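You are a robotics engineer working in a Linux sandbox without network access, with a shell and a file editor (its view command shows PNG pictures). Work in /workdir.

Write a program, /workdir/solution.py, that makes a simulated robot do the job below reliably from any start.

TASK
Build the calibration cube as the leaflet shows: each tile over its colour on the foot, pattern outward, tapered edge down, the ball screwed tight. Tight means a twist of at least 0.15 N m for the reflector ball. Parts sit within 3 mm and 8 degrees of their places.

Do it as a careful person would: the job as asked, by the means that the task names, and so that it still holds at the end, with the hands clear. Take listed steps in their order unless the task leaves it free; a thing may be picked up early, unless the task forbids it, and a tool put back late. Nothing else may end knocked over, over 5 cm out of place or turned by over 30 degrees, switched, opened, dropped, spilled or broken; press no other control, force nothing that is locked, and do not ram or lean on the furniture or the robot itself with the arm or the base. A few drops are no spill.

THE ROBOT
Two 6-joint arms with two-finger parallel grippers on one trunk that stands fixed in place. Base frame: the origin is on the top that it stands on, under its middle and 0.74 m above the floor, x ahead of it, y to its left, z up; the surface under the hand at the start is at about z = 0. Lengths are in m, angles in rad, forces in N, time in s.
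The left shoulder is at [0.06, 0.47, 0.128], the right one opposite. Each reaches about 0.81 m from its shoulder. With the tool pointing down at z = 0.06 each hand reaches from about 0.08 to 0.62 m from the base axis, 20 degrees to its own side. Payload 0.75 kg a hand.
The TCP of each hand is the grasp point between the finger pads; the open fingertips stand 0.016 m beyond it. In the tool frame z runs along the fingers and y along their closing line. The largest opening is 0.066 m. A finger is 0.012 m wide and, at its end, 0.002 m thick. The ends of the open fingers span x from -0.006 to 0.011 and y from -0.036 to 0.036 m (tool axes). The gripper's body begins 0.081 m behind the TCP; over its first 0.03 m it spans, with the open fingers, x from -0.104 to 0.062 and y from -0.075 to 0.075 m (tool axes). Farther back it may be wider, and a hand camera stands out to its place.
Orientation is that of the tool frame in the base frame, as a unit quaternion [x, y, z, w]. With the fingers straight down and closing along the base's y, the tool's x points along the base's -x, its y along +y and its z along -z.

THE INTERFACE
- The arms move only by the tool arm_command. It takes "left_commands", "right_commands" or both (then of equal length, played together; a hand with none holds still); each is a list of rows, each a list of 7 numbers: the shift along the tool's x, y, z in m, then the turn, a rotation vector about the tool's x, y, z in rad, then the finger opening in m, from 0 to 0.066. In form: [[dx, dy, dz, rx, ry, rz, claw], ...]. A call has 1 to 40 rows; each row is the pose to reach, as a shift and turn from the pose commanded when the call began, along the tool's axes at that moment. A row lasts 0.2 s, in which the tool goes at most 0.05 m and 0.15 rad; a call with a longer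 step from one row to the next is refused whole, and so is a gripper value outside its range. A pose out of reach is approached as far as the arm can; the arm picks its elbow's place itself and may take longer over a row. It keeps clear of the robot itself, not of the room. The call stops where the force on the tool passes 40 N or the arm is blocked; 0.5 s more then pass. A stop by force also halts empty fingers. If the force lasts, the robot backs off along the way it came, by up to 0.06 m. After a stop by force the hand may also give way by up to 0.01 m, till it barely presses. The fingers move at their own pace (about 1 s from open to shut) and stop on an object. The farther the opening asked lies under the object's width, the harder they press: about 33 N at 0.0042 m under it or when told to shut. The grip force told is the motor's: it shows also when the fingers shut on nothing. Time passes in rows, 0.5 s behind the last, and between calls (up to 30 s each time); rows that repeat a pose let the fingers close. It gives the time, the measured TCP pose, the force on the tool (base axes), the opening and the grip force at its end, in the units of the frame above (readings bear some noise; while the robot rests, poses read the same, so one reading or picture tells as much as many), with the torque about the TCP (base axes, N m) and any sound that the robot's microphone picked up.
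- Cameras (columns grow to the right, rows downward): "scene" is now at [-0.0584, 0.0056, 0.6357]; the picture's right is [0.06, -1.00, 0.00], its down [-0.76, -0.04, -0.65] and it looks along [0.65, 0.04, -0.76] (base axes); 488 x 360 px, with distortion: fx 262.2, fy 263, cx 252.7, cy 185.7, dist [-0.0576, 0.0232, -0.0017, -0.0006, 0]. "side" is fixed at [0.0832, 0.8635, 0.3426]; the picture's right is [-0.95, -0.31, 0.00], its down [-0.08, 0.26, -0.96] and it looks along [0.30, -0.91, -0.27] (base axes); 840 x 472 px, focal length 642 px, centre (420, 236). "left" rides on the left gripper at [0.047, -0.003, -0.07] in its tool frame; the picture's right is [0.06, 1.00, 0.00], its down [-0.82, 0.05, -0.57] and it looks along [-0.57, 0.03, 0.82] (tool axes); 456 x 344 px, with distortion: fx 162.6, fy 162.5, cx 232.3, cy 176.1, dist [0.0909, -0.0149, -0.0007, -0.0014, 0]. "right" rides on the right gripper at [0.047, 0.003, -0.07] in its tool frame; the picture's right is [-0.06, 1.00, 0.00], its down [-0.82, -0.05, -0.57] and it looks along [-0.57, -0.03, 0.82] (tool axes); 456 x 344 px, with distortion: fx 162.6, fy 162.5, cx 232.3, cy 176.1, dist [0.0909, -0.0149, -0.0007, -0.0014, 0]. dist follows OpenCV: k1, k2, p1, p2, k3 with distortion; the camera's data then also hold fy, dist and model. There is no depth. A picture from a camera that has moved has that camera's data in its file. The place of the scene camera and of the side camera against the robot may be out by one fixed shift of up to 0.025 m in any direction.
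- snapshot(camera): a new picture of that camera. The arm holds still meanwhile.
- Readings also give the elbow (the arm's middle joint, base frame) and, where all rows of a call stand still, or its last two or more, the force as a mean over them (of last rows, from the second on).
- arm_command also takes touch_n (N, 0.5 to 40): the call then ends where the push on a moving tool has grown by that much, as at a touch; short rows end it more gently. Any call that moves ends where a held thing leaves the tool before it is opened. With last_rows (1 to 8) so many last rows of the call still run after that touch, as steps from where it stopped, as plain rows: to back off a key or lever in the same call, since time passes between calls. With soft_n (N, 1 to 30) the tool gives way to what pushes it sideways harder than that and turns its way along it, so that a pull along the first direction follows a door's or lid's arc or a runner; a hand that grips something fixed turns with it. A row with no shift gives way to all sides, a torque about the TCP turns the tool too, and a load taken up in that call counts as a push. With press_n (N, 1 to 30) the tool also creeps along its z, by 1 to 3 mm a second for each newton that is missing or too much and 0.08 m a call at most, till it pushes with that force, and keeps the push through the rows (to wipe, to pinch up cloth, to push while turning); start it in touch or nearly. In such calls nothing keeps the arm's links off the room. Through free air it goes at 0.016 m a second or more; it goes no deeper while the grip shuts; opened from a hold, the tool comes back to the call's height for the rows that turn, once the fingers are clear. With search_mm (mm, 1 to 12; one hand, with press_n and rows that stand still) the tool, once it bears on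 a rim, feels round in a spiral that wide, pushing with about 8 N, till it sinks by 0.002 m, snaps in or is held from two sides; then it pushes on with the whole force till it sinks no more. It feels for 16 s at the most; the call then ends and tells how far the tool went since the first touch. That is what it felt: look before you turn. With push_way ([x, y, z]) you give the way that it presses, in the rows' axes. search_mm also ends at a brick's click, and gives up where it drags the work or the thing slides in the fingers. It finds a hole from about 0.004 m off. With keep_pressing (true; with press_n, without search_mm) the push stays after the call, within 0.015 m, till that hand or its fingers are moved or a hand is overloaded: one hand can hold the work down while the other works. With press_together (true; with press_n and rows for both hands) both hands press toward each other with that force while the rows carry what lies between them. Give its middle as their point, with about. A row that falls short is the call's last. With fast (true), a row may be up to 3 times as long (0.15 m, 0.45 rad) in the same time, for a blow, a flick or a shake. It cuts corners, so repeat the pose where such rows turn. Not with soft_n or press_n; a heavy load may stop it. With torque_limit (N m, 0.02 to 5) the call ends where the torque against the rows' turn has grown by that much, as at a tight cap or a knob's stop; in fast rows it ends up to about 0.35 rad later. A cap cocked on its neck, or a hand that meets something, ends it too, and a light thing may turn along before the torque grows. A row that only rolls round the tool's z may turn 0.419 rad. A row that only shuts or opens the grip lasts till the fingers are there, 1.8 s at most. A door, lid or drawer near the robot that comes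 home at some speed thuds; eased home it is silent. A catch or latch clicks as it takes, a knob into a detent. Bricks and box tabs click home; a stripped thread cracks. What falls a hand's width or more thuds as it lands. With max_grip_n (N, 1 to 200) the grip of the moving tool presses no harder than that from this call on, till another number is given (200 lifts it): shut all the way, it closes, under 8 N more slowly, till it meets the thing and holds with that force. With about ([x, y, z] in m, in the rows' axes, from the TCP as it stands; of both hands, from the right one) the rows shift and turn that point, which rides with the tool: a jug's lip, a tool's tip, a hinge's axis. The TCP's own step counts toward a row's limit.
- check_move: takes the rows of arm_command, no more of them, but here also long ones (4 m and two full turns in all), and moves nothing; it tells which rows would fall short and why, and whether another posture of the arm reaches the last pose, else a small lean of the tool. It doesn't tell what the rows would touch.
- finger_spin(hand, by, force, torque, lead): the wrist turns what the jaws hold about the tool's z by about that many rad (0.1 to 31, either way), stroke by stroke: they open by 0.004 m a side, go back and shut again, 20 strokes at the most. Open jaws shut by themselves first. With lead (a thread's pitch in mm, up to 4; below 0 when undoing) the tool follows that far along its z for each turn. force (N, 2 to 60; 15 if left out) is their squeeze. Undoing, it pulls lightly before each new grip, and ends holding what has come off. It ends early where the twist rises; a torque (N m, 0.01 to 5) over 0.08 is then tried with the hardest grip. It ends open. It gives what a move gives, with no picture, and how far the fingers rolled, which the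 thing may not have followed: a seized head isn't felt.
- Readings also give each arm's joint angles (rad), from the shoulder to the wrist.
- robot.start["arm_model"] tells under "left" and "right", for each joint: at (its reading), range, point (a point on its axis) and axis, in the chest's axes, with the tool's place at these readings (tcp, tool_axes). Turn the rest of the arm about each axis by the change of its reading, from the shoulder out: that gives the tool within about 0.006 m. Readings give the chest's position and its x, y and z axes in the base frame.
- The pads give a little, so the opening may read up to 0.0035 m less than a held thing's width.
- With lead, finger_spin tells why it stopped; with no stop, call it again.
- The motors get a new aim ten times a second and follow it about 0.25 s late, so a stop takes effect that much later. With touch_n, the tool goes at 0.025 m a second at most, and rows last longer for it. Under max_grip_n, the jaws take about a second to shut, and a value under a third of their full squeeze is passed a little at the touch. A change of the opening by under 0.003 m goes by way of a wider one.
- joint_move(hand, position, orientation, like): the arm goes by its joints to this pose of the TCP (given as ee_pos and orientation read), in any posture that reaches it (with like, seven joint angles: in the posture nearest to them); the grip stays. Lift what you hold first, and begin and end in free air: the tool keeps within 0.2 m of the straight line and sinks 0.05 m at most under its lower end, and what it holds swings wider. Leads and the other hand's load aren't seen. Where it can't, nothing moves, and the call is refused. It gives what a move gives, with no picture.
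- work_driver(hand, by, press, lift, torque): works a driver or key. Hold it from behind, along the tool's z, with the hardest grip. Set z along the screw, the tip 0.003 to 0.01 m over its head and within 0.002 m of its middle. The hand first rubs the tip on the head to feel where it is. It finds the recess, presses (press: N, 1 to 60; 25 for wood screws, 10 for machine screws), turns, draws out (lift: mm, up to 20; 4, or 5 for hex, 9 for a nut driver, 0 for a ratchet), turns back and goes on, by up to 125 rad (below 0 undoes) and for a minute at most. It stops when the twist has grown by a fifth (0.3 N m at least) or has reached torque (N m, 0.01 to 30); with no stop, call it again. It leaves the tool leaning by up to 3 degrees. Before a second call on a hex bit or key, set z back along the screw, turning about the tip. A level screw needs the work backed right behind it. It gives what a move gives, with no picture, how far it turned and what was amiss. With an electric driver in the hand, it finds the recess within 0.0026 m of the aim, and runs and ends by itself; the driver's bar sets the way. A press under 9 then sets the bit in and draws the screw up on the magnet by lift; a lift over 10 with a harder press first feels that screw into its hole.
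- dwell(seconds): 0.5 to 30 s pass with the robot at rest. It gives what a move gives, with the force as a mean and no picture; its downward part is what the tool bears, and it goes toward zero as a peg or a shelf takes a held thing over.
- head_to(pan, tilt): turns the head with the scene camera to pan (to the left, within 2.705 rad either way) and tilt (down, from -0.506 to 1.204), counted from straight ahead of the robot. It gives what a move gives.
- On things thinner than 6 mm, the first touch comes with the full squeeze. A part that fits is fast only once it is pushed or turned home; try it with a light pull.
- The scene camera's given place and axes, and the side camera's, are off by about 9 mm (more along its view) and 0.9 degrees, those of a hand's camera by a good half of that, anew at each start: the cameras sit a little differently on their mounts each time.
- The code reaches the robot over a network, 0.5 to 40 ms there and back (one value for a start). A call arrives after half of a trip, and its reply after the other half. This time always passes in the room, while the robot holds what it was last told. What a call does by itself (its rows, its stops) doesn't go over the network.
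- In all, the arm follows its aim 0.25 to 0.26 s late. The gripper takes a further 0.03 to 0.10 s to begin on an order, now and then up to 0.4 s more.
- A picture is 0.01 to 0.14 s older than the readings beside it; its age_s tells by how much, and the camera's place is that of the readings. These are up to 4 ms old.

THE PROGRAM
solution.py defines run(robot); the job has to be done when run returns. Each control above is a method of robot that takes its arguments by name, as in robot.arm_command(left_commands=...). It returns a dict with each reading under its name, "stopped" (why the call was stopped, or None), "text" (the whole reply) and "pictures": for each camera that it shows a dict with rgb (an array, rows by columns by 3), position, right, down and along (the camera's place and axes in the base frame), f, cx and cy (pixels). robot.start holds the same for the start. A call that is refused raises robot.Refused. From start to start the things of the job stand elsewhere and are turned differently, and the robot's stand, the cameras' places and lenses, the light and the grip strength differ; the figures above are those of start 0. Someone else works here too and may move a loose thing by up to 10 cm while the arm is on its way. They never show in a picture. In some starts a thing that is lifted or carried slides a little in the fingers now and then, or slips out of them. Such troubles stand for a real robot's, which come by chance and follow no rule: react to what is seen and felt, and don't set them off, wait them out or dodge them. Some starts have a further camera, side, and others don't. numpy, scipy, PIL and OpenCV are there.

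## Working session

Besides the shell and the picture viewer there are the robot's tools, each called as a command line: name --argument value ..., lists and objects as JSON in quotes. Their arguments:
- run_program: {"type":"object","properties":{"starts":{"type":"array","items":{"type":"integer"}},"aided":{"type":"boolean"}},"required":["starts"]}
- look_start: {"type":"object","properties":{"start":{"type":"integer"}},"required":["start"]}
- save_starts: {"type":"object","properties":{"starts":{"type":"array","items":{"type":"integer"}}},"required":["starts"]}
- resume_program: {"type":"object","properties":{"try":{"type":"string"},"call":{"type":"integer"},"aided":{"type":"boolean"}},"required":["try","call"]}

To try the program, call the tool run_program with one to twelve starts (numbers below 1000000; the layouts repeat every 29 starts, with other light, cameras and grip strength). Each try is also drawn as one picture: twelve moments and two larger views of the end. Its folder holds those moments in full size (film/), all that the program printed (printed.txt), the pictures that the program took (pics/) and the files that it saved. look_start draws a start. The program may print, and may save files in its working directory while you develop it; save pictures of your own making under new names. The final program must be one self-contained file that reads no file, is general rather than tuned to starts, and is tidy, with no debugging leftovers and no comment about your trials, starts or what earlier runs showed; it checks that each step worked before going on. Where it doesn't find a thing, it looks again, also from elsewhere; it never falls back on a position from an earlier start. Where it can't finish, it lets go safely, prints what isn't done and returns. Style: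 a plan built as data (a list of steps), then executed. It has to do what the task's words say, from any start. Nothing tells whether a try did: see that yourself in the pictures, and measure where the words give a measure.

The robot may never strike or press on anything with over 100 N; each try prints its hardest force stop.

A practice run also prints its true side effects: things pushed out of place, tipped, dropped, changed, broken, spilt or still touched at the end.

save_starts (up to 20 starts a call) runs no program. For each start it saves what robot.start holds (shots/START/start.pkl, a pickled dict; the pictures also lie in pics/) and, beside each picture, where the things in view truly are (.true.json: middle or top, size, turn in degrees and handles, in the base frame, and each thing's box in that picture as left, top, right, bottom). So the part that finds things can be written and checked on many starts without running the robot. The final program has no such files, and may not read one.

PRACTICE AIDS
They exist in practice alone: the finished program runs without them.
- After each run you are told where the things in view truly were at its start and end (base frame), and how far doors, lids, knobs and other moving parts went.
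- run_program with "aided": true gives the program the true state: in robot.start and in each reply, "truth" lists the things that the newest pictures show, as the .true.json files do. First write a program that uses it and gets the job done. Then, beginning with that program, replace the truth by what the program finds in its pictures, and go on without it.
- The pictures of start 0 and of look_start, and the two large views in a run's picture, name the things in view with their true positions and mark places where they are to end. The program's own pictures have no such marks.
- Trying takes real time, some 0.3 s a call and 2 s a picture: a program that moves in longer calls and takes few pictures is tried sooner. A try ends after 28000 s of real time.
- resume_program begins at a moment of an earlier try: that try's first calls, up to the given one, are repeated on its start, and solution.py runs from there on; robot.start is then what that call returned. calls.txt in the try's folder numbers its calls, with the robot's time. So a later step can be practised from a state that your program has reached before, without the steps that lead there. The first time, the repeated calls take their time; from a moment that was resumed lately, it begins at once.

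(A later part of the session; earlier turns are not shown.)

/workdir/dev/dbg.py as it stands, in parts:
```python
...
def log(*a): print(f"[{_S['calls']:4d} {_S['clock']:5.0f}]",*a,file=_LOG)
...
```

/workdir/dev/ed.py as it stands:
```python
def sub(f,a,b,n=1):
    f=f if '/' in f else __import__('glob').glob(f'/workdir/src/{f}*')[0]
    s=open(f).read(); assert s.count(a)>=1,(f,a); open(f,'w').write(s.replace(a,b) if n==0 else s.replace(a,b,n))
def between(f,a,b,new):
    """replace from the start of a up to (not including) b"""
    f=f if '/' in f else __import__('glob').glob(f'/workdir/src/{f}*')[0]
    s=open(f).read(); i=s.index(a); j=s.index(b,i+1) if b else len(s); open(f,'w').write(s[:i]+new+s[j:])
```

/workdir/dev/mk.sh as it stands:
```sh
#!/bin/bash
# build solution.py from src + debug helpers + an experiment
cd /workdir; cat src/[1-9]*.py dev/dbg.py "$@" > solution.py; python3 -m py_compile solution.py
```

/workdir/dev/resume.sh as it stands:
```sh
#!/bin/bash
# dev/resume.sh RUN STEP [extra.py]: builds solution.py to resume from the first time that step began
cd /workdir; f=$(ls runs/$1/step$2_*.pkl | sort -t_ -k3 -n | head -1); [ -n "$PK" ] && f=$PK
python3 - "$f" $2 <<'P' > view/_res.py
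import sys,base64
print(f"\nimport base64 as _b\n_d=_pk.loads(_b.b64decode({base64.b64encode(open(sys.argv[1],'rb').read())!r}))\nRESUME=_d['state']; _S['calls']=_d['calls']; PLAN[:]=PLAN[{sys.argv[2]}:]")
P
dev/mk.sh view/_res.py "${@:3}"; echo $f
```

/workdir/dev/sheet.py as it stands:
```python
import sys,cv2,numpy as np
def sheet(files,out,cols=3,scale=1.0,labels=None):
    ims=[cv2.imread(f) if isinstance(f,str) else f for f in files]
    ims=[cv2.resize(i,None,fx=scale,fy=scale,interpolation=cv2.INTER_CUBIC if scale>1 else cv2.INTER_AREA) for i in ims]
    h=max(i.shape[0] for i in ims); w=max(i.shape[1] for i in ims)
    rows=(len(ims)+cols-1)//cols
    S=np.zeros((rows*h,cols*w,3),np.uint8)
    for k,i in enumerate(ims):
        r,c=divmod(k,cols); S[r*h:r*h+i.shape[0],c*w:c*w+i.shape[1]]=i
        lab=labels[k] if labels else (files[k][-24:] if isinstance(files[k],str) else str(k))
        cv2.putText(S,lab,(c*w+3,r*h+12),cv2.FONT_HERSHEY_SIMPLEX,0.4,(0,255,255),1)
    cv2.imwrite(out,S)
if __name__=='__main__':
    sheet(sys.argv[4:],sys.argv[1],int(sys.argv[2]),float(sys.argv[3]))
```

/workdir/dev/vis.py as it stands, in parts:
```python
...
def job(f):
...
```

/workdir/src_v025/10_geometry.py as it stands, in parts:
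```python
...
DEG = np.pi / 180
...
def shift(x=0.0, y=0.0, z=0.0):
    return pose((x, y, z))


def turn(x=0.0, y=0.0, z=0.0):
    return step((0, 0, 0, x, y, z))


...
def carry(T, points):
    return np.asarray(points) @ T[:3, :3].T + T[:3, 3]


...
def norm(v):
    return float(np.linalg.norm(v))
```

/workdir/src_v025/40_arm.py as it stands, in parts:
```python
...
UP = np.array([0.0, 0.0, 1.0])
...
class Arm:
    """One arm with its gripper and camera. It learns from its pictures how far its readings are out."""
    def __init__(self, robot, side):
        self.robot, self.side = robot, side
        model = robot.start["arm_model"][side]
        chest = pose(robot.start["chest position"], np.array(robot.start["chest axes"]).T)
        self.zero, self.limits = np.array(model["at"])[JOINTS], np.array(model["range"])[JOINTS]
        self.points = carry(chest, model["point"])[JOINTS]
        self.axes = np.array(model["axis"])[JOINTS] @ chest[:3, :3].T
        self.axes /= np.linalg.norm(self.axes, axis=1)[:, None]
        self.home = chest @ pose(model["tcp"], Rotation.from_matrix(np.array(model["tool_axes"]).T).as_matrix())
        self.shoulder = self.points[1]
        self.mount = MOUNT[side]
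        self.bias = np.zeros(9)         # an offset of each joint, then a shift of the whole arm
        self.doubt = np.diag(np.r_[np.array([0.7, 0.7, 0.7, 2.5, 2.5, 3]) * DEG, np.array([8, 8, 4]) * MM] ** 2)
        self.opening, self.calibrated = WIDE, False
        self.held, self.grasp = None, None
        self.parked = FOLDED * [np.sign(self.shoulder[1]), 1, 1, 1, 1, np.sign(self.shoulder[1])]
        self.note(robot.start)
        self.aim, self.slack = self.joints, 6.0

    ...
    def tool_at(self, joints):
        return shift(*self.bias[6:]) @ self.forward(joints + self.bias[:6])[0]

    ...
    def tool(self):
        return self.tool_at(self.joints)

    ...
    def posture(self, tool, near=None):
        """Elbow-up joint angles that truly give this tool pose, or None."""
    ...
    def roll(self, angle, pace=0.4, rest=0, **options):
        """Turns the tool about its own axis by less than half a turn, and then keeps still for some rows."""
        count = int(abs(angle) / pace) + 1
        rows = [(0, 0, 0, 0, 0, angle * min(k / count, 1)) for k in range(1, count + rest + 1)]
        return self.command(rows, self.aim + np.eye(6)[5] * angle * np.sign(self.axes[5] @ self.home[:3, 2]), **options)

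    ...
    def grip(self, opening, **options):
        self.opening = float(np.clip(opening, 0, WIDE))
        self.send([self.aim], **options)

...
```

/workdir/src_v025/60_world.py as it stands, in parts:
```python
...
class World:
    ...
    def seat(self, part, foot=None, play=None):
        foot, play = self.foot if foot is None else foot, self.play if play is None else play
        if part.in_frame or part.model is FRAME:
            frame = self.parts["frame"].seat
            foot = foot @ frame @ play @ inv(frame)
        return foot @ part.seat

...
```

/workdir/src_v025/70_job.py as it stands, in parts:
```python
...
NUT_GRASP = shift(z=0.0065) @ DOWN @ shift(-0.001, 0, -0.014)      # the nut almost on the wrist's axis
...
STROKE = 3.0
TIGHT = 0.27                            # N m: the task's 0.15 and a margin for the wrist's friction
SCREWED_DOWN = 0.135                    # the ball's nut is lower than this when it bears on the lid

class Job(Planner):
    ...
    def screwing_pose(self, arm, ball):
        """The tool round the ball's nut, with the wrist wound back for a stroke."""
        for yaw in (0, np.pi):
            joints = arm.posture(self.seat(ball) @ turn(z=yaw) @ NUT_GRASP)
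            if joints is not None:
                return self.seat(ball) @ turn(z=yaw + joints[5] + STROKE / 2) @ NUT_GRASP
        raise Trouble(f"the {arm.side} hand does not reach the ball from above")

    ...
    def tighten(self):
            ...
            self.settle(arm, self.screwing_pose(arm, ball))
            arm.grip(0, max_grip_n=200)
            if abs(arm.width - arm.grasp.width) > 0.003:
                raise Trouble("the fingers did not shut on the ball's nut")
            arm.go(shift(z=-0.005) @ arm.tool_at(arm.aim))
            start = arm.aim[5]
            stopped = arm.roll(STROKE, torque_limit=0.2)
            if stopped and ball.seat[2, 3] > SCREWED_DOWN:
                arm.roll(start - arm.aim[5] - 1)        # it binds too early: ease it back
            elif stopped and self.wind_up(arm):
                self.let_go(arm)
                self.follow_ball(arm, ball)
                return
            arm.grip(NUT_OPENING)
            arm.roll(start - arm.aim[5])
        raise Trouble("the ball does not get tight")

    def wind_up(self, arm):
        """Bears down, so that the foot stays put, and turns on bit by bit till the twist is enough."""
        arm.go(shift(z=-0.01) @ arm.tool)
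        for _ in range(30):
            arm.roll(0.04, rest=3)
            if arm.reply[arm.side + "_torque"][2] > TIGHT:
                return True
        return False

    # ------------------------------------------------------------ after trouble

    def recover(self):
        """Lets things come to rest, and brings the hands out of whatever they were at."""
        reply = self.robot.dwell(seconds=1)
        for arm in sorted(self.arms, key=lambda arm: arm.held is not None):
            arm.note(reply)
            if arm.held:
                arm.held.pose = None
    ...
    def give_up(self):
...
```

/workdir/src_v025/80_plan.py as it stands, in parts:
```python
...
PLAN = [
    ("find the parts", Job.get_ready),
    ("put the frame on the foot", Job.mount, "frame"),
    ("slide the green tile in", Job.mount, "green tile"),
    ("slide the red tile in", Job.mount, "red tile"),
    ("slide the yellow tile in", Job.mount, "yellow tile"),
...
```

```bash
cd /workdir; for s in 11 12; do echo == $s; grep -n "=====" runs/026_start$s/log.txt | head -12; awk '/===== 8/{f=1} f' runs/026_start$s/log.txt | head -30 | cut -c1-220; done; ls runs/026_start11/step8*  runs/026_start12/step8*
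```

```text
== 11
11:[   0     0] ===== 0 find the parts
46:[  20    59] ===== 1 put the frame on the foot
90:[  58   164] ===== 2 slide the green tile in
147:[ 101   258] ===== 3 slide the red tile in
198:[ 141   345] ===== 4 slide the yellow tile in
234:[ 170   417] ===== 5 slide the blue tile in
279:[ 204   495] ===== 6 put the lid on
318:[ 236   565] ===== 7 set the ball on the rod
349:[ 263   631] ===== 8 screw the ball tight
351:[ 265   636] ===== 8 screw the ball tight
353:[ 267   640] ===== 8 screw the ball tight
355:[ 269   645] ===== 8 screw the ball tight
[ 263   631] ===== 8 screw the ball tight
[ 263   631] recover
[ 265   636] ===== 8 screw the ball tight
[ 265   636] recover
[ 267   640] ===== 8 screw the ball tight
[ 267   640] recover
[ 269   645] ===== 8 screw the ball tight
[ 269   645] recover
[ 270   646] ===== 8 screw the ball tight
[ 270   646] recover
[ 271   648] ===== 8 screw the ball tight
[ 271   648] recover
[ 273   655] END cpu 79.039434677
== 12
11:[   0     0] ===== 0 find the parts
46:[  20    61] ===== 1 put the frame on the foot
82:[  50   150] ===== 2 slide the green tile in
129:[  88   235] ===== 3 slide the red tile in
163:[ 114   290] ===== 4 slide the yellow tile in
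209:[ 149   371] ===== 5 slide the blue tile in
244:[ 176   438] ===== 6 put the lid on
304:[ 224   541] ===== 7 set the ball on the rod
330:[ 249   594] ===== 8 screw the ball tight
344:[ 266   634] ===== 8 screw the ball tight
358:[ 281   659] ===== 8 screw the ball tight
372:[ 295   679] ===== 8 screw the ball tight
[ 249   594] ===== 8 screw the ball tight
[ 250   601]   travel left [  57.   38.   37.    2.  106. -155.]
[ 251   601]      fit s100 192/192 42/42 61/61 [-1.1 -0.7  0.6  0.2  0.3 -0.4] [ 0.1  0.  -0.  -0.   0.1 -2.5] [ 0.4 -0.2  0.5  0.1  0.1  0.2]
[ 251   601]   follow_ball 138.5 foot [343.2  28.6   0.    0.    0.   -0.1]
[ 253   605]      fit s101 220/220 40/40 65/65 [-0.7  0.5  0.1  0.3  0.3  0.2] [ 0.1  0.1  0.  -0.1  0.2 -2.4] [ 0.4 -0.  -0.1  0.1  0.1  0.1]
[ 253   605]   follow_ball 138.4 foot [342.3  28.4   0.    0.    0.    0. ]
[ 257   624]   settle [-0.6 -0.  -4.3 -0.1  0.2  0.1]
[ 260   627]    !! arm_command None ['left hand out of reach, approached as far as the arm can: row 2 (row 2: joint 6 at its end (1 is at the shoulder); short by 0.002 m and 0.401 rad)']
[ 260   627]   roll 3.0 J6 -3.054 lag 0 z 163.0 F [1.1, -2.1, 6.2] Mz 0.05 w 20.7
[ 261   628]   roll -0.66 J6 -2.406 lag 14 z 163.0 F [-3.5, 4.1, 0.4] Mz 0.0 w 20.7
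[ 263   629]   roll -0.32 J6 -2.079 lag 10 z 160.8 F [2.4, -2.4, 1.6] Mz -0.02 w 35.9
[ 264   629]      fit s102 213/218 72/76 70/70 [-1.9 -0.1  0.4  0.1  0.2  0.4] [-0.1  0.1  0.2  0.  -0.1 -2.5] [ 0.2  0.3 -0.7 -0.3  0.1 -0. ]
[ 264   629]   follow_ball 137.8 foot [342.2  28.2   0.    0.    0.    0.3]
[ 264   629] recover
[ 266   634] ===== 8 screw the ball tight
[ 267   636]   travel left [  57.   39.   35.    2.  107. -155.]
[ 268   636]      fit s103 217/217 38/40 74/74 [-0.   0.1 -0.3  0.1  0.3 -0.4] [ 0.1 -0.   0.   0.   0.  -2.6] [ 0.3  0.3  0.7 -0.1  0.2  0. ]
[ 268   636]   follow_ball 138.5 foot [341.5  28.4   0.    0.    0.   -0.1]
[ 270   640]      fit s104 239/239 52/52 73/78 [-0.5 -0.3 -0.  -0.1  0.2  0.1] [ 0.1 -0.2  0.   0.3  0.  -2.6] [ 0.4  0.5 -0.4 -0.2  0.1  0.1]
[ 270   640]   follow_ball 138.1 foot [341.3  28.7   0.    0.    0.   -0. ]
[ 272   649]   settle [-0.2 -0.1  1.3  0.1  0.1 -0. ]
[ 275   652]    !! arm_command None ['left hand out of reach, approached as far as the arm can: row 2 (row 2: joint 6 at its end (1 is at the shoulder); short by 0.002 m and 0.401 rad)']
[ 275   652]   roll 3.0 J6 -3.054 lag 0 z 158.9 F [-1.9, 3.9, 0.1] Mz 0.0 w 20.0
[ 276   653]   roll -0.66 J6 -2.402 lag 11 z 159.1 F [1.7, -1.4, 0.3] Mz -0.01 w 20.0
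[ 278   654]   roll -0.33 J6 -2.078 lag 13 z 157.8 F [-3.3, 4.6, -1.2] Mz 0.03 w 36.3
[ 279   654]      fit s105 210/215 77/77 70/70 [-0.9  0.   0.2  0.   0.1  0.6] [-0.1  0.1  0.3  0.  -0.  -2.6] [-0.   0.1 -0.3 -0.5  0.1  0.6]
[ 279   654]   follow_ball 137.8 foot [341.2  28.6   0.    0.    0.    0.4]
[ 279   654] recover
[ 281   659] ===== 8 screw the ball tight
[ 282   661]   travel left [  57.   39.   35.    2.  108. -155.]
runs/026_start11/step8_263.pkl
runs/026_start11/step8_265.pkl
runs/026_start11/step8_267.pkl
runs/026_start11/step8_269.pkl
runs/026_start11/step8_270.pkl
runs/026_start11/step8_271.pkl
runs/026_start12/step8_249.pkl
runs/026_start12/step8_266.pkl
runs/026_start12/step8_281.pkl
runs/026_start12/step8_295.pkl
runs/026_start12/step8_310.pkl
runs/026_start12/step8_324.pkl
```

```bash
cd /workdir; cat dev/vis.py; cat dev/ed.py; grep -n "TROUBLE\|!!\|recover\|identify\|candidates" runs/026_start15/log.txt | cut -c1-200 | head -50
```

```text
import glob,pickle,os,sys,time,json
_src=''.join(open(f).read() for f in sorted(glob.glob('/workdir/src/[1-9]*.py')))
exec(compile(_src,'/workdir/view/_all.py','exec'),globals()); open('/workdir/view/_all.py','w').write(_src)
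sys.path.insert(0,'/workdir/dev')
from sheet import sheet
np.set_printoptions(precision=3,suppress=True,linewidth=190)
def loadp(f):
    d=pickle.load(open(f,'rb')); return Picture(d['pic']),d
def ee(r,h): return pose(r[h+'_ee_pos'],Rotation.from_quat(r[h+'_orientation']).as_matrix())
def mmdeg(v): return np.r_[v[:3]*1000,np.degrees(v[3:6])]
def draw(pic,scene,count=1,zoom=1,gamma=0.7,crop=None,reach=3):
    im=(255*(pic.rgb[...,::-1]/255)**gamma).astype(np.uint8)
    im=cv2.resize(im,None,fx=zoom,fy=zoom,interpolation=cv2.INTER_CUBIC); allp=[]
    for k in range(count):
        P,n,at,ok=trace(pic,scene,k,reach)
        uv=pic.project(carry(scene[k][1],P)); m=np.abs((uv*n).sum(1)-at); allp.append(uv)
        for p,o,e in zip(uv,ok,m):
            cv2.circle(im,tuple(int(round(((c+.5)*zoom-.5)*16)) for c in p),int(16*max(1,zoom*.5)),(0,255,0) if o and e<1.3 else (0,0,255) if not o else (255,0,255),-1,cv2.LINE_AA,4)
    if crop is True:
        a=np.vstack(allp); crop=(*(a.min(0)-25).clip(0),*(a.max(0)+25)) if len(a) else None
    if crop is not None: im=im[int(crop[1]*zoom):int(crop[3]*zoom),int(crop[0]*zoom):int(crop[2]*zoom)]
    return im
def true_pose(t): return shift(*t['centre'][:2],t['foot_top_z'][0])@turn(z=t['yaw']*DEG)
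def truth(s):
    T={}
    for f in glob.glob(f'/workdir/shots/{s%29}/pics/*.true.json'):
        for t in json.load(open(f))['things']: T[t['name']]=t
    return T
def restore(J,st):
    J.foot,J.play,J.eye=st['foot'],st['play'],st['eye']; J.fixtures=[(globals()[n],T) for n,T in st['fixtures']]
    for n,d in st['parts'].items(): vars(J.parts[n]).update(d)
    for a,d in zip(J.arms,st['arms']): vars(a).update(d); a.held=J.parts.get(d['held']); a.grasp=Grasp(**d['grasp']) if d.get('grasp') else None
    return J
class _R: pass
def job(f):
    d=pickle.load(open(glob.glob(f)[0],'rb')); r=_R(); r.start=pickle.load(open('/workdir/shots/0/start.pkl','rb')); J=restore(Job(r),d['state'])
    if 'pic' in d:
        J.pic=Picture(dict(d['pic'],rgb=cv2.imread(glob.glob(f)[0][:-4]+'.jpg')[...,::-1])); J.truth=d['truth']; J.arm=dict(left=J.arms[0],right=J.arms[1]).get(d['camera'])
        if J.arm:
            J.pic.cover(*J.arm.fingers())
            if J.arm.held: J.pic.cover(J.arm.held.model,inv(J.arm.mount)@J.arm.hold)
            J.arm.look=lambda:J.pic
    return J
def sub(f,a,b,n=1):
    f=f if '/' in f else __import__('glob').glob(f'/workdir/src/{f}*')[0]
    s=open(f).read(); assert s.count(a)>=1,(f,a); open(f,'w').write(s.replace(a,b) if n==0 else s.replace(a,b,n))
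def between(f,a,b,new):
    """replace from the start of a up to (not including) b"""
    f=f if '/' in f else __import__('glob').glob(f'/workdir/src/{f}*')[0]
    s=open(f).read(); i=s.index(a); j=s.index(b,i+1) if b else len(s); open(f,'w').write(s[:i]+new+s[j:])
39:[  20    67]   candidates frame [170.7 148.6  28. ]t0 [170.7 148.6  28. ]t0 [423.9 209.3  28. ]t0 [423.9 209.3  28. ]t0
40:[  20    67]   candidates blue tile [ 229.3 -412.5   32.1]t0 [ 229.3 -412.5   32.1]t0 [390.5 187.7  32.1]t0 [388.1 189.9  32.1]t0
41:[  20    67]   candidates yellow tile [ 262.7 -287.2   32.1]t0 [ 262.6 -287.3   32.1]t0
42:[  20    67]   candidates red tile [ 247.3 -348.8   32.1]t0 [ 247.3 -348.8   32.1]t0 [ 243.6 -359.3   32.1]t0 [162.4 -25.7  32.1]t0
43:[  20    67]   candidates green tile [ 282.7 -220.8   32.1]t0 [ 282.7 -222.8   32.1]t0 [ 282.7 -220.8   32.1]t0 [ 282.7 -222.8   32.1]t0
44:[  20    67]   candidates lid [423.9 207.2   9.5]t0 [423.9 207.2   9.5]t0 [426.  207.2   9.5]t0 [423.9 207.2   9.5]t0
45:[  20    67]   candidates ball [118.    4.1  19. ]t0 [621.3 128.2  19. ]t0 [621.3 128.2  19. ]t0 [621.3 323.   19. ]t0
267:[ 195   482]    !! arm_command stopped in row 15 (left hand): the held thing left the tool; the commanded pose is now the measured one []
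268:[ 195   482] recover
272:[ 201   493]   candidates lid [417.6 205.1   9.5]t180 [417.6 205.1   9.5]t180 [417.6 205.1   9.5]t180 [417.6 205.1   9.5]t180
274:[ 203   505]   candidates lid [425.1 206.2   9.5]t0 [424.8 206.2   9.5]t0 [425.1 206.    9.5]t0 [425.1 206.2   9.5]t0
276:[ 203   505]   identify True
425:[ 366   844]    !! arm_command stopped in row 8 (right hand): the torque grew by the amount asked; the commanded pose is now the measured one []
461:[ 404   897]    !! arm_command stopped in row 2 (right hand): the torque grew by the amount asked; the commanded pose is now the measured one []
```

```bash
cd /workdir; grep -n -A8 "def screwing_pose" src_v024/70_job.py; cat > dev/t_screw.py <<'E'
exec(open('/workdir/dev/vis.py').read())
import sys
for f in ('runs/026_start11/step8_263.pkl','runs/026_start12/step8_249.pkl','runs/026_start9/step8_*.pkl','runs/026_start15/step8_*.pkl'):
    J=job(f); ball=J.parts['ball']
    for arm in J.arms:
        for yaw in (0,1,2,3,4,5):
            j=arm.posture(J.seat(ball)@turn(z=yaw)@NUT_GRASP); print(arm.side,yaw,None if j is None else np.round(j/DEG))
        try: print('screw',np.round(arm.posture(J.screwing_pose(arm,ball))/DEG))
        except Exception as e: print(e)
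E
python3 dev/t_screw.py
```

```text
284:    def screwing_pose(self, arm, ball):
285-        """The tool round the ball's nut, with the wrist wound back for a stroke."""
286-        tool = self.seat(ball) @ NUT_GRASP
287-        joints = arm.posture(tool, arm.aim if norm(arm.tool[:3, 3] - tool[:3, 3]) < 0.02 else None)
288-        if joints is None:
289-            return None
290-        return self.seat(ball) @ turn(z=joints[5] + STROKE / 2) @ NUT_GRASP
291-
292-    def follow_ball(self, arm, ball):
left 0 [63. 30. 61. -1. 90. 68.]
left 1 [ 63.  29.  61.  -1.  90. 125.]
left 2 None
left 3 [  63.   29.   61.   -1.   90. -120.]
left 4 [ 63.  30.  61.  -1.  90. -63.]
left 5 [63. 30. 61. -1. 90. -6.]
screw [  63.   29.   61.   -1.   90. -139.]
right 0 [ 66.  45.  34.   0. 100.  62.]
right 1 [ 66.  45.  34.   0. 101.   5.]
right 2 [ 66.  45.  34.   0. 100. -52.]
right 3 [  66.   44.   35.    0.  100. -110.]
right 4 [  66.   44.   35.    0.  100. -167.]
right 5 [ 66.  44.  35.   0. 100. 136.]
screw [ 66.  44.  34.   0. 100. -86.]
left 0 [57. 36. 51.  2. 95. 59.]
left 1 [ 57.  35.  51.   2.  95. 117.]
left 2 None
left 3 [  57.   35.   51.    2.   95. -129.]
left 4 [ 57.  35.  51.   2.  95. -71.]
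left 5 [ 57.  36.  50.   2.  95. -14.]
screw [  57.   35.   51.    2.   95. -155.]
right 0 None
right 1 None
right 2 None
right 3 None
right 4 None
right 5 None
the right hand does not reach the ball from above
left 0 [71. 36. 50.  0. 93. 70.]
left 1 [ 71.  35.  51.   0.  92. 127.]
left 2 None
left 3 [  71.   35.   51.   -0.   92. -118.]
left 4 [ 71.  36.  50.  -0.  93. -61.]
left 5 [71. 36. 50. -0. 93. -4.]
screw [  71.   35.   51.   -0.   92. -134.]
right 0 [69. 26. 68.  0. 86. 67.]
right 1 [69. 26. 67.  0. 86.  9.]
right 2 [ 69.  26.  67.   0.  86. -48.]
right 3 [  69.   25.   68.    0.   86. -105.]
right 4 [  69.   25.   68.    0.   85. -162.]
right 5 [ 69.  25.  68.   0.  86. 140.]
screw [ 69.  25.  68.   0.  86. -86.]
left 0 [71. 36. 49. -2. 94. 72.]
left 1 [ 71.  36.  50.  -2.  94. 130.]
left 2 [  71.   36.   50.   -2.   93. -173.]
left 3 [  71.   36.   50.   -2.   94. -116.]
left 4 [ 71.  36.  49.  -2.  94. -58.]
left 5 [71. 37. 49. -2. 94. -1.]
screw [  71.   36.   50.   -2.   94. -129.]
right 0 [68. 26. 67.  1. 88. 66.]
right 1 [68. 26. 67.  1. 88.  9.]
right 2 [ 68.  26.  67.   1.  88. -48.]
right 3 [  68.   26.   67.    1.   88. -106.]
right 4 [  68.   26.   67.    1.   88. -163.]
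right 5 [ 68.  26.  67.   1.  88. 140.]
screw [ 68.  26.  67.   1.  88. -86.]
```

```bash
cd /workdir; python3 - <<'E'
exec(open('dev/ed.py').read())
sub('40','''        self.shoulder = self.points[1]
''','''        self.shoulder = self.points[1]
        self.sense = np.sign(self.axes[5] @ self.home[:3, 2])       # of the last joint, about the tool's z
''')
sub('40','''self.aim + np.eye(6)[5] * angle * np.sign(self.axes[5] @ self.home[:3, 2]), **options)''','''self.aim + np.eye(6)[5] * angle * self.sense, **options)''')
sub('70','''turn(z=yaw + joints[5] + STROKE / 2)''','''turn(z=yaw + arm.sense * joints[5] + STROKE / 2)''')
sub('70','''                arm.roll(start - arm.aim[5] - 1)        # it binds too early: ease it back
''','''                arm.roll(-1)                # it binds too early: ease it back
''')
sub('70','''            arm.roll(start - arm.aim[5])
''','''            arm.roll(arm.sense * (start - arm.aim[5]))
''')
E
grep -n "sense" src/*.py; dev/resume.sh 026_start12 8
```

```text
src/40_arm.py:35:        self.sense = np.sign(self.axes[5] @ self.home[:3, 2])       # of the last joint, about the tool's z
src/40_arm.py:196:        return self.command(rows, self.aim + np.eye(6)[5] * angle * self.sense, **options)
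src/70_job.py:451:                return self.seat(ball) @ turn(z=yaw + arm.sense * joints[5] + STROKE / 2) @ NUT_GRASP
src/70_job.py:489:            arm.roll(arm.sense * (start - arm.aim[5]))
runs/026_start12/step8_249.pkl
```

resume_program --try "026_start12" --call 249 --aided true

```text
start 12: the program ran to its end; ended at 851 s after 131 calls; force stops 0; side effects: none; picture: runs/027_start12/film.png
truly, at the start (base frame, m): cube frame middle [0.387, 0.157, 0.028], turned -80.0 degrees; red marker tile middle [0.255, -0.281, 0.031], turned -97.0 degrees; green marker tile middle [0.27, -0.15, 0.031], turned -97.0 degrees; blue marker tile middle [0.247, -0.347, 0.031], turned -97.0 degrees; yellow marker tile middle [0.263, -0.216, 0.031], turned -97.0 degrees; cube lid middle [0.37, -0.121, 0.009], turned 102.0 degrees; reflector ball middle [0.294, 0.171, 0.019], turned -13.0 degrees; target foot middle [0.338, 0.028, 0.069], turned -90.0 degrees; tile holder middle [0.259, -0.248, 0.009], turned -97.0 degrees; calibration cube leaflet middle [0.6, 0.047, 0.133], turned -90.0 degrees
truly, at the end (base frame, m): cube frame middle [0.339, 0.029, 0.088], turned -92.0 degrees; red marker tile middle [0.313, 0.03, 0.091], turned -92.0 degrees; green marker tile middle [0.338, 0.004, 0.091], turned -2.0 degrees; blue marker tile middle [0.364, 0.029, 0.091], turned 88.0 degrees; yellow marker tile middle [0.339, 0.054, 0.091], turned 178.0 degrees; cube lid middle [0.338, 0.029, 0.122], turned 87.0 degrees; reflector ball middle [0.339, 0.029, 0.15], turned -110.0 degrees; tile holder middle [0.255, -0.248, 0.009], turned -96.0 degrees
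The cube is built.
```

```bash
cd /workdir; cut -c1-200 runs/027_start12/log.txt | grep -v " fit " | head -90
```

```text
[ 249     0]       TRUTH cube frame [0.338, 0.028, 0.088] yaw -93.0 tilt 0
[ 249     0]       TRUTH red marker tile [0.313, 0.029, 0.091] yaw -92.0 tilt 0
[ 249     0]       TRUTH green marker tile [0.337, 0.003, 0.091] yaw -3.0 tilt 0
[ 249     0]       TRUTH blue marker tile [0.363, 0.027, 0.091] yaw 88.0 tilt 0
[ 249     0]       TRUTH yellow marker tile [0.339, 0.053, 0.091] yaw 177.0 tilt 0
[ 249     0]       TRUTH cube lid [0.338, 0.028, 0.122] yaw 87.0 tilt 0
[ 249     0]       TRUTH reflector ball [0.338, 0.028, 0.156] yaw -71.0 tilt 0
[ 249     0]       TRUTH target foot [0.338, 0.028, 0.069] yaw -90.0 tilt 0
[ 249     0]       TRUTH tile holder [0.255, -0.248, 0.009] yaw -96.0 tilt 0
[ 249     0]       TRUTH calibration cube leaflet [0.6, 0.047, 0.133] yaw -90.0 tilt 0
[ 249     0] ===== 8 screw the ball tight
[ 250   598]   travel left [ 57.  38.  36.   2. 107.  86.]
[ 251   598]   follow_ball 138.4 foot [343.6  29.4   0.    0.    0.    0.1]
[ 253   602]   follow_ball 138.2 foot [343.9  29.6   0.    0.    0.    0. ]
[ 254   607]   settle [ 0.3 -0.7 -1.7  0.   0.1 -0.2]
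[ 257   611]   roll 3.0 J6 -1.49 lag -8 z 160.0 F [2.7, -4.2, 2.0] Mz 0.04 w 20.4
[ 259   614]   roll -3.0 J6 1.493 lag 9 z 159.1 F [2.8, -5.4, 1.4] Mz -0.01 w 36.3
[ 260   614]   follow_ball 137.3 foot [343.8  29.9   0.    0.    0.    0.4]
[ 264   632]   settle [ 0.6  0.4  1.7 -0.  -0.  -0.1]
[ 267   636]   roll 3.0 J6 -1.487 lag -13 z 157.2 F [0.3, 0.3, 1.1] Mz -0.01 w 20.4
[ 269   639]   roll -3.0 J6 1.495 lag 5 z 154.0 F [2.5, -2.9, 0.9] Mz 0.01 w 35.5
[ 270   639]   follow_ball 136.8 foot [343.9  30.2   0.    0.    0.    0.3]
[ 271   644]   settle [-0.1  0.8 -1.3  0.1 -0.1 -0.1]
[ 274   648]   roll 3.0 J6 -1.493 lag -6 z 157.9 F [0.3, -2.0, 4.2] Mz 0.01 w 20.4
[ 276   651]   roll -3.0 J6 1.493 lag 7 z 155.9 F [2.0, -2.1, 1.9] Mz 0.03 w 36.3
[ 277   651]   follow_ball 136.4 foot [343.9  30.2   0.    0.    0.    0.3]
[ 278   656]   settle [ 0.3  0.6 -0.8  0.  -0.   0.2]
[ 281   660]   roll 3.0 J6 -1.49 lag -12 z 157.4 F [0.2, 0.4, 5.7] Mz 0.06 w 20.4
[ 283   663]   roll -3.0 J6 1.496 lag 3 z 154.5 F [-1.4, 1.6, -0.5] Mz -0.02 w 36.3
[ 284   663]   follow_ball 135.9 foot [343.9  30.3   0.    0.    0.    0.5]
[ 286   672]   settle [ 0.2 -0.2  0.4 -0.1  0.1  0.1]
[ 289   676]   roll 3.0 J6 -1.495 lag -5 z 155.1 F [-0.9, 0.5, 4.4] Mz 0.05 w 20.4
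[ 291   679]   roll -3.0 J6 1.494 lag 5 z 151.7 F [-1.5, 3.0, -0.9] Mz -0.03 w 36.3
[ 292   679]   follow_ball 135.4 foot [343.9  30.5   0.    0.    0.    0.5]
[ 293   684]   settle [ 0.2 -0.2 -0.9  0.3 -0.1  0.1]
[ 296   688]       TRUTH reflector ball [0.338, 0.028, 0.153] yaw -21.0 tilt 0
[ 296   688]   roll 3.0 J6 -1.491 lag -10 z 156.0 F [-2.6, 2.3, 1.8] Mz 0.02 w 20.4
[ 298   691]   roll -3.0 J6 1.494 lag 5 z 152.0 F [-0.4, -0.2, 0.8] Mz 0.01 w 35.5
[ 299   691]   follow_ball 134.9 foot [343.9  30.5   0.    0.    0.    0.5]
[ 303   709]   settle [ 0.6 -0.3  1.1 -0.2 -0.   0.1]
[ 306   713]   roll 3.0 J6 -1.489 lag -11 z 152.7 F [-1.1, 0.5, 0.2] Mz 0.03 w 20.0
[ 308   716]   roll -3.0 J6 1.493 lag 6 z 154.4 F [-0.8, 1.4, 0.6] Mz 0.01 w 35.9
[ 309   716]   follow_ball 134.4 foot [344.   30.6   0.    0.    0.    0.3]
[ 310   721]   settle [-0.3  0.8  0.4 -0.1  0.   0. ]
[ 313   725]   roll 3.0 J6 -1.489 lag -12 z 154.2 F [4.6, -8.0, 8.2] Mz -0.02 w 20.4
[ 315   728]   roll -3.0 J6 1.494 lag 6 z 152.7 F [-2.9, 4.7, -1.6] Mz -0.03 w 36.3
[ 316   728]   follow_ball 134.0 foot [343.8  30.7   0.    0.    0.    0.2]
[ 318   737]   settle [-0.3 -0.4 -0.6  0.3 -0.2  0.2]
[ 321   741]   roll 3.0 J6 -1.495 lag -6 z 154.6 F [0.7, -1.0, 2.8] Mz -0.01 w 20.4
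[ 323   744]   roll -3.0 J6 1.49 lag 9 z 152.9 F [0.7, -1.2, 1.8] Mz 0.0 w 35.5
[ 324   744]   follow_ball 133.5 foot [344.   30.6   0.    0.    0.    0.6]
[ 328   763]   settle [ 0.6  0.4  1.1 -0.2  0.1  0. ]
[ 331   767]   roll 3.0 J6 -1.491 lag -10 z 152.2 F [2.4, -4.8, 5.2] Mz 0.0 w 20.4
[ 333   770]   roll -3.0 J6 1.498 lag 2 z 152.4 F [-2.1, 4.2, -1.6] Mz 0.03 w 36.3
[ 334   770]   follow_ball 133.1 foot [344.2  30.7   0.    0.    0.    0.2]
[ 336   780]   settle [-0.1  0.1  0.3 -0.1  0.   0. ]
[ 339   784]   roll 3.0 J6 -1.494 lag -6 z 152.8 F [-2.2, 2.7, 1.3] Mz 0.01 w 20.4
[ 341   787]   roll -3.0 J6 1.496 lag 3 z 150.7 F [-3.9, 5.9, -2.2] Mz -0.01 w 36.3
[ 342   787]   follow_ball 132.5 foot [344.1  30.8   0.    0.    0.    0.2]
[ 343   792]   settle [ 0.3  0.9 -1.2 -0.  -0.1 -0.3]
[ 346   795]   roll 3.0 J6 -1.491 lag -7 z 151.8 F [0.2, -1.0, 3.4] Mz 0.04 w 20.4
[ 348   798]   roll -3.0 J6 1.495 lag 7 z 148.7 F [-2.0, 3.7, -1.3] Mz 0.02 w 36.3
[ 349   798]   follow_ball 132.0 foot [344.2  30.8   0.    0.    0.    0.4]
[ 351   808]   settle [-0.2  0.2 -0.5 -0.2  0.  -0.1]
[ 354   811]       TRUTH reflector ball [0.339, 0.029, 0.15] yaw -107.0 tilt 0
[ 354   811]    !! arm_command stopped in row 8 (left hand): the torque grew by the amount asked; the commanded pose is now the measured one []
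[ 354   811]   roll 3.0 J6 -1.053 lag 0 z 151.7 F [0.6, 0.1, 0.4] Mz -0.29 w 20.4
[ 356   813]   roll 0.04 J6 -1.04 lag -53 z 151.6 F [0.7, -1.7, 11.9] Mz 0.12 w 20.4
[ 357   815]   roll 0.04 J6 -1.069 lag -64 z 151.5 F [0.4, -0.9, 10.8] Mz 0.2 w 20.4
[ 358   816]   roll 0.04 J6 -1.101 lag -72 z 151.4 F [0.7, -1.9, 11.3] Mz 0.27 w 20.4
[ 359   817]   roll 0.04 J6 -1.149 lag -64 z 151.2 F [2.1, -2.7, 11.7] Mz 0.23 w 20.4
[ 360   819]   roll 0.04 J6 -1.189 lag -64 z 150.8 F [0.6, -2.7, 12.3] Mz 0.2 w 20.4
[ 361   820]   roll 0.04 J6 -1.222 lag -71 z 150.7 F [-1.4, 2.0, 7.9] Mz 0.23 w 20.4
[ 362   821]   roll 0.04 J6 -1.266 lag -67 z 150.6 F [-1.9, 2.6, 7.8] Mz 0.24 w 20.4
[ 363   823]   roll 0.04 J6 -1.312 lag -61 z 150.5 F [-4.7, 7.2, 3.8] Mz 0.19 w 20.4
[ 364   824]   roll 0.04 J6 -1.347 lag -66 z 150.4 F [-4.3, 6.8, 4.2] Mz 0.22 w 20.7
[ 365   825]   roll 0.04 J6 -1.393 lag -60 z 150.2 F [-4.7, 7.1, 3.9] Mz 0.17 w 20.4
[ 366   826]   roll 0.04 J6 -1.436 lag -57 z 150.1 F [-4.4, 7.8, 6.0] Mz 0.13 w 20.4
[ 367   828]   roll 0.04 J6 -1.476 lag -56 z 150.0 F [-4.4, 7.8, 4.9] Mz 0.14 w 20.4
[ 368   829]   roll 0.04 J6 -1.518 lag -55 z 149.9 F [-2.1, 4.3, 7.6] Mz 0.1 w 20.4
[ 369   830]   roll 0.04 J6 -1.554 lag -59 z 149.9 F [-3.1, 4.9, 6.9] Mz 0.17 w 20.4
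[ 370   832]   roll 0.04 J6 -1.596 lag -57 z 149.8 F [-1.5, 1.8, 9.8] Mz 0.15 w 20.0
[ 371   833]   roll 0.04 J6 -1.636 lag -57 z 149.7 F [0.6, -0.3, 8.7] Mz 0.18 w 20.0
[ 372   834]   roll 0.04 J6 -1.671 lag -62 z 149.7 F [1.7, -2.7, 11.3] Mz 0.21 w 20.0
[ 373   836]   roll 0.04 J6 -1.704 lag -69 z 149.5 F [0.3, -1.4, 10.8] Mz 0.24 w 20.0
[ 374   837]   roll 0.04 J6 -1.742 lag -71 z 149.5 F [-1.3, 2.7, 8.3] Mz 0.26 w 20.4
[ 375   838]   roll 0.04 J6 -1.786 lag -67 z 149.4 F [-3.0, 5.0, 3.2] Mz 0.28 w 20.4
[ 379   845]   follow_ball 132.8 foot [343.6  29.9   0.    0.    0.    0.7]
[ 379   845] ===== 9 take the hands away
[ 380   851] END cpu 6.72170189
```

```bash
cd /workdir; for d in runs/024_start{8,10,13,14} runs/026_start{9,15}; do echo == $d; grep "roll 0.04" $d/log.txt | awk '{for(i=1;i<=NF;i++) if($i=="Mz") printf "%s ", $(i+1); if(0) print}'; echo; grep "roll 0.04" $d/log.txt | awk '{for(i=1;i<=NF;i++) if($i=="J6") printf "%s ", $(i+1)}'; echo; grep -i "TRUTH refl" $d/log.txt | tail -2; done; grep -n "gripper_force" src/*.py dev/dbg.py
```

```text
== runs/024_start8
0.14 0.28 
1.088 1.11 
[ 283   690]       TRUTH reflector ball [0.338, -0.022, 0.154] yaw -12.0 tilt 0
[ 333   778]       TRUTH reflector ball [0.338, -0.022, 0.151] yaw -134.0 tilt 0
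== runs/024_start10
0.14 0.24 0.26 0.28 
0.549 0.578 0.61 0.646 
[ 345   870]       TRUTH reflector ball [0.288, -0.072, 0.153] yaw -125.0 tilt 0
[ 395   957]       TRUTH reflector ball [0.288, -0.072, 0.15] yaw 174.0 tilt 0
== runs/024_start13
0.09 0.24 0.23 0.31 
1.036 1.058 1.094 1.13 
[ 301   724]       TRUTH reflector ball [0.288, -0.022, 0.153] yaw 161.0 tilt 0
[ 350   807]       TRUTH reflector ball [0.288, -0.022, 0.15] yaw 79.0 tilt 0
== runs/024_start14
0.11 0.2 0.21 0.31 
0.528 0.556 0.598 0.629 
[ 293   743]       TRUTH reflector ball [0.188, 0.028, 0.154] yaw 77.0 tilt 0
[ 336   821]       TRUTH reflector ball [0.188, 0.028, 0.151] yaw 127.0 tilt 0
== runs/026_start9
0.14 0.15 0.16 0.18 0.21 0.26 0.26 0.26 0.27 0.31 
0.503 0.544 0.58 0.623 0.66 0.691 0.73 0.767 0.801 0.841 
[ 316   760]       TRUTH reflector ball [0.238, -0.022, 0.153] yaw -169.0 tilt 0
[ 366   850]       TRUTH reflector ball [0.238, -0.022, 0.15] yaw 137.0 tilt 0
== runs/026_start15
0.11 0.21 0.21 0.22 0.2 0.24 0.21 0.13 0.11 0.12 0.1 0.1 0.11 0.16 0.15 0.19 0.22 0.23 0.2 0.19 0.17 0.15 0.12 0.09 0.1 0.06 0.07 0.14 0.15 0.21 0.16 0.21 0.24 0.22 0.26 0.26 0.18 0.2 0.18 0.18 0.25 0.21 0.25 0.29 
0.511 0.542 0.583 0.618 0.67 0.704 0.739 0.791 0.835 0.872 0.912 0.956 0.994 1.031 1.07 1.104 1.141 1.182 1.222 1.264 1.303 1.351 1.395 1.433 1.476 1.517 1.557 1.59 1.627 1.662 -1.435 -1.395 -1.364 -1.319 -1.279 -1.243 -1.201 -1.161 -1.115 -1.08 -1.041 -1.001 -0.964 -0.926 
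[ 315   748]       TRUTH reflector ball [0.238, -0.022, 0.153] yaw 147.0 tilt 0
[ 366   844]       TRUTH reflector ball [0.238, -0.022, 0.15] yaw 81.0 tilt 0
```

```bash
cd /workdir; python3 - <<'E'
exec(open('dev/ed.py').read())
sub('70','''TIGHT = 0.27                            # N m: the task's 0.15 and a margin for the wrist's friction
''','''TIGHT = 0.21                            # N m: the task's 0.15 and a margin for the wrist's friction
AMPLE = 0.27                            # N m: with a further margin for the noise of a single reading
''')
between('70','''        arm.go(shift(z=-0.01) @ arm.tool)
        for _ in range(30):''','''    # ------------------------------------------------------------ after trouble''','''        arm.go(shift(z=-0.01) @ arm.tool)
        twists = []
        for _ in range(30):
            arm.roll(0.04, rest=3)
            twists.append(arm.reply[arm.side + "_torque"][2])
            if twists[-1] > AMPLE:
                return True
        return np.mean(sorted(twists)[-4:]) > TIGHT

''')
E
cat > dev/e_drop.py <<'E'

# practice only: let go of parts on purpose, to exercise the recovery
DROP=globals().get('DROP') or dict(names=None,lo=0.01,hi=0.45,p=1.0,seed=0)
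_D=dict(rng=None,at={},gone={})
_send=Arm.send
def _dsend(s,path,**k):
    if _D['rng'] is None: _D['rng']=np.random.default_rng([int(abs(s.robot.start['left_ee_pos'][0])*1e4),int(abs(s.robot.start['right_ee_pos'][1])*1e4),DROP['seed']])
    p=s.held
    if p is None or (DROP['names'] and p.name not in DROP['names']): return _send(s,path,**k)
    if p.name not in _D['at']:
        _D['at'][p.name]=_D['rng'].uniform(DROP['lo'],DROP['hi']) if _D['rng'].random()<DROP['p'] else 9e9; _D['gone'][p.name]=0
    last=s.tool_at(s.aim)[:3,3]
    for i,j in enumerate(path):
        now=s.tool_at(j)[:3,3]
        if len(path)<12 or norm(now-last)>0.004: _D['gone'][p.name]+=norm(now-last); last=now
        if _D['gone'][p.name]>_D['at'][p.name]:
            _D['at'][p.name]=9e9
            _send(s,path[:i+1],**k); log('  DROP',p.name,'at',carry(s.tool@s.hold,p.middle)*1000)
            s.held=None; s.grip(s.grasp.width+0.006); s.opening=0.0; s.held=p
            return _send(s,[s.aim])
    return _send(s,path,**k)
Arm.send=_dsend
def _lenient(title,action):
    n=[0]
    def go(J,*a):
        n[0]+=1
        try: return action(J,*a)
        except (Trouble,J.robot.Refused) as e:
            if n[0]<4 or not a or not a[0].endswith('tile'): raise
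            print('GAVE UP',title,e); J.recover(); J.give_up()
    return go
PLAN[:]=[(t,_lenient(t,f),*a) for t,f,*a in PLAN if 'screw' not in t]
E
dev/mk.sh dev/e_drop.py
```

```text
(no output)
```

run_program --starts '[16,17,18]' --aided true

```text
start 16: the program ran to its end; ended at 1069 s after 423 calls; force stops 3, the hardest at 50 N; side effects: none; picture: runs/028_start16/film.png
truly, at the start (base frame, m): cube frame middle [0.076, 0.223, 0.028], turned 38.0 degrees; red marker tile middle [0.295, -0.199, 0.031], turned -76.0 degrees; green marker tile middle [0.264, -0.071, 0.031], turned -76.0 degrees; blue marker tile middle [0.311, -0.263, 0.031], turned -76.0 degrees; yellow marker tile middle [0.279, -0.135, 0.031], turned -76.0 degrees; cube lid middle [0.296, 0.251, 0.009], turned -157.0 degrees; reflector ball middle [0.214, 0.215, 0.019], turned -125.0 degrees; tile holder middle [0.287, -0.167, 0.009], turned -76.0 degrees; target foot middle [0.238, 0.078, 0.069], turned -90.0 degrees; calibration cube leaflet middle [0.483, 0.079, 0.133], turned -96.0 degrees
truly, at the end (base frame, m): cube frame middle [0.238, 0.078, 0.088], turned -3.0 degrees; red marker tile middle [0.213, 0.079, 0.091], turned -93.0 degrees; green marker tile middle [0.237, 0.053, 0.091], turned -3.0 degrees; blue marker tile middle [0.263, 0.076, 0.091], turned 88.0 degrees; yellow marker tile middle [0.239, 0.103, 0.091], turned 177.0 degrees; cube lid middle [0.238, 0.078, 0.122], turned 178.0 degrees; reflector ball middle [0.255, 0.275, 0.019], turned -149.0 degrees; tile holder middle [0.276, -0.171, 0.009], turned -77.0 degrees
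Could not put the frame on the foot: the frame slipped out of the fingers.
Could not slide the red tile in: the red tile slipped out of the fingers.
Could not put the lid on: the lid slipped out of the fingers.
Could not set the ball on the rod: the ball slipped out of the fingers.
Could not set the ball on the rod: the foot is not to be seen.
Could not set the ball on the rod: the ball is not seen in the fingers.
Could not set the ball on the rod: the left arm was stopped in row 21 (left hand): the force on the tool passed its limit at 40 N (the readings are from after the stop); the commanded pose is now the measured one.
Could not set the ball on the rod: the right arm was stopped in row 11 (right hand): the force on the tool passed its limit at 48 N (the readings are from after the stop); the commanded pose is now the measured one.
Could not set the ball on the rod: the right arm was stopped in row 11 (right hand): the force on the tool passed its limit at 50 N (the readings are from after the stop); the commanded pose is now the measured one.
Not done: set the ball on the rod; take the hands away

start 17: the program ran to its end; ended at 908 s after 342 calls; force stops 0; side effects: none; picture: runs/028_start17/film.png
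truly, at the start (base frame, m): cube frame middle [0.154, 0.083, 0.028], turned -9.0 degrees; red marker tile middle [0.252, -0.345, 0.031], turned -100.0 degrees; green marker tile middle [0.276, -0.215, 0.031], turned -100.0 degrees; blue marker tile middle [0.24, -0.41, 0.031], turned -100.0 degrees; yellow marker tile middle [0.264, -0.28, 0.031], turned -100.0 degrees; cube lid middle [0.295, 0.231, 0.009], turned 155.0 degrees; reflector ball middle [0.357, 0.061, 0.019], turned 3.0 degrees; target foot middle [0.338, -0.072, 0.069], turned -90.0 degrees; calibration cube leaflet middle [0.52, 0.036, 0.133], turned -90.0 degrees; tile holder middle [0.258, -0.312, 0.009], turned -100.0 degrees
truly, at the end (base frame, m): cube frame middle [0.338, -0.072, 0.088], turned -92.0 degrees; red marker tile middle [0.313, -0.071, 0.091], turned 88.0 degrees; green marker tile middle [0.307, -0.166, 0.012], turned -27.0 degrees; blue marker tile middle [0.363, -0.073, 0.091], turned 88.0 degrees; yellow marker tile middle [0.264, -0.361, 0.04], turned 155.0 degrees; cube lid middle [0.338, -0.072, 0.124], turned -179.0 degrees; reflector ball middle [0.338, -0.072, 0.156], turned 128.0 degrees; tile holder middle [0.255, -0.31, 0.009], turned -101.0 degrees; target foot middle [0.338, -0.072, 0.069], turned -90.0 degrees
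Could not slide the green tile in: the green tile slipped out of the fingers.
Could not slide the green tile in: no hand can take the green tile from where it lies.
Could not slide the green tile in: no hand can take the green tile from where it lies.
GAVE UP slide the green tile in no hand can take the green tile from where it lies
Could not slide the red tile in: the red tile slipped out of the fingers.
Could not slide the yellow tile in: the yellow tile slipped out of the fingers.
Could not slide the yellow tile in: no hand can take the yellow tile from where it lies.
Could not slide the yellow tile in: no hand can take the yellow tile from where it lies.
GAVE UP slide the yellow tile in no hand can take the yellow tile from where it lies
Could not put the lid on: the lid is no longer before the fingers.
Could not put the lid on: the lid slipped out of the fingers.
Could not set the ball on the rod: the ball slipped out of the fingers.
The cube is built.

start 18: the program ran to its end; ended at 256 s after 61 calls; force stops 0; side effects: none; picture: runs/028_start18/film.png
truly, at the start (base frame, m): cube frame middle [0.271, 0.104, 0.028], turned 85.0 degrees; red marker tile middle [0.241, -0.374, 0.031], turned -84.0 degrees; green marker tile middle [0.227, -0.243, 0.031], turned -84.0 degrees; blue marker tile middle [0.248, -0.44, 0.031], turned -84.0 degrees; yellow marker tile middle [0.234, -0.308, 0.031], turned -84.0 degrees; cube lid middle [0.366, -0.206, 0.009], turned 18.0 degrees; reflector ball middle [0.296, 0.035, 0.019], turned -153.0 degrees; target foot middle [0.288, -0.072, 0.069], turned -90.0 degrees; tile holder middle [0.238, -0.341, 0.009], turned -84.0 degrees; calibration cube leaflet middle [0.551, -0.086, 0.133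], turned -91.0 degrees
truly, at the end (base frame, m): cube frame middle [0.298, 0.044, 0.03], turned 138.0 degrees; red marker tile middle [0.241, -0.374, 0.031], turned -84.0 degrees; green marker tile middle [0.227, -0.243, 0.031], turned -84.0 degrees; blue marker tile middle [0.248, -0.44, 0.031], turned -84.0 degrees; yellow marker tile middle [0.234, -0.308, 0.031], turned -84.0 degrees; cube lid middle [0.366, -0.206, 0.009], turned 18.0 degrees; reflector ball middle [0.296, 0.099, 0.019], turned -176.0 degrees; tile holder middle [0.238, -0.341, 0.009], turned -84.0 degrees; target foot middle [0.288, -0.072, 0.069], turned -90.0 degrees; calibration cube leaflet middle [0.551, -0.086, 0.133], turned -91.0 degrees
Could not put the frame on the foot: the frame is no longer before the fingers.
Could not put the frame on the foot: the frame slipped out of the fingers.
Could not put the frame on the foot: the right arm has no free way.
Could not put the frame on the foot: the right arm has no free way.
Could not put the frame on the foot: the right arm has no free way.
Could not put the frame on the foot: the right arm has no free way.
Not done: put the frame on the foot; slide the green tile in; slide the red tile in; slide the yellow tile in; slide the blue tile in; put the lid on; set the ball on the rod; take the hands away
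```

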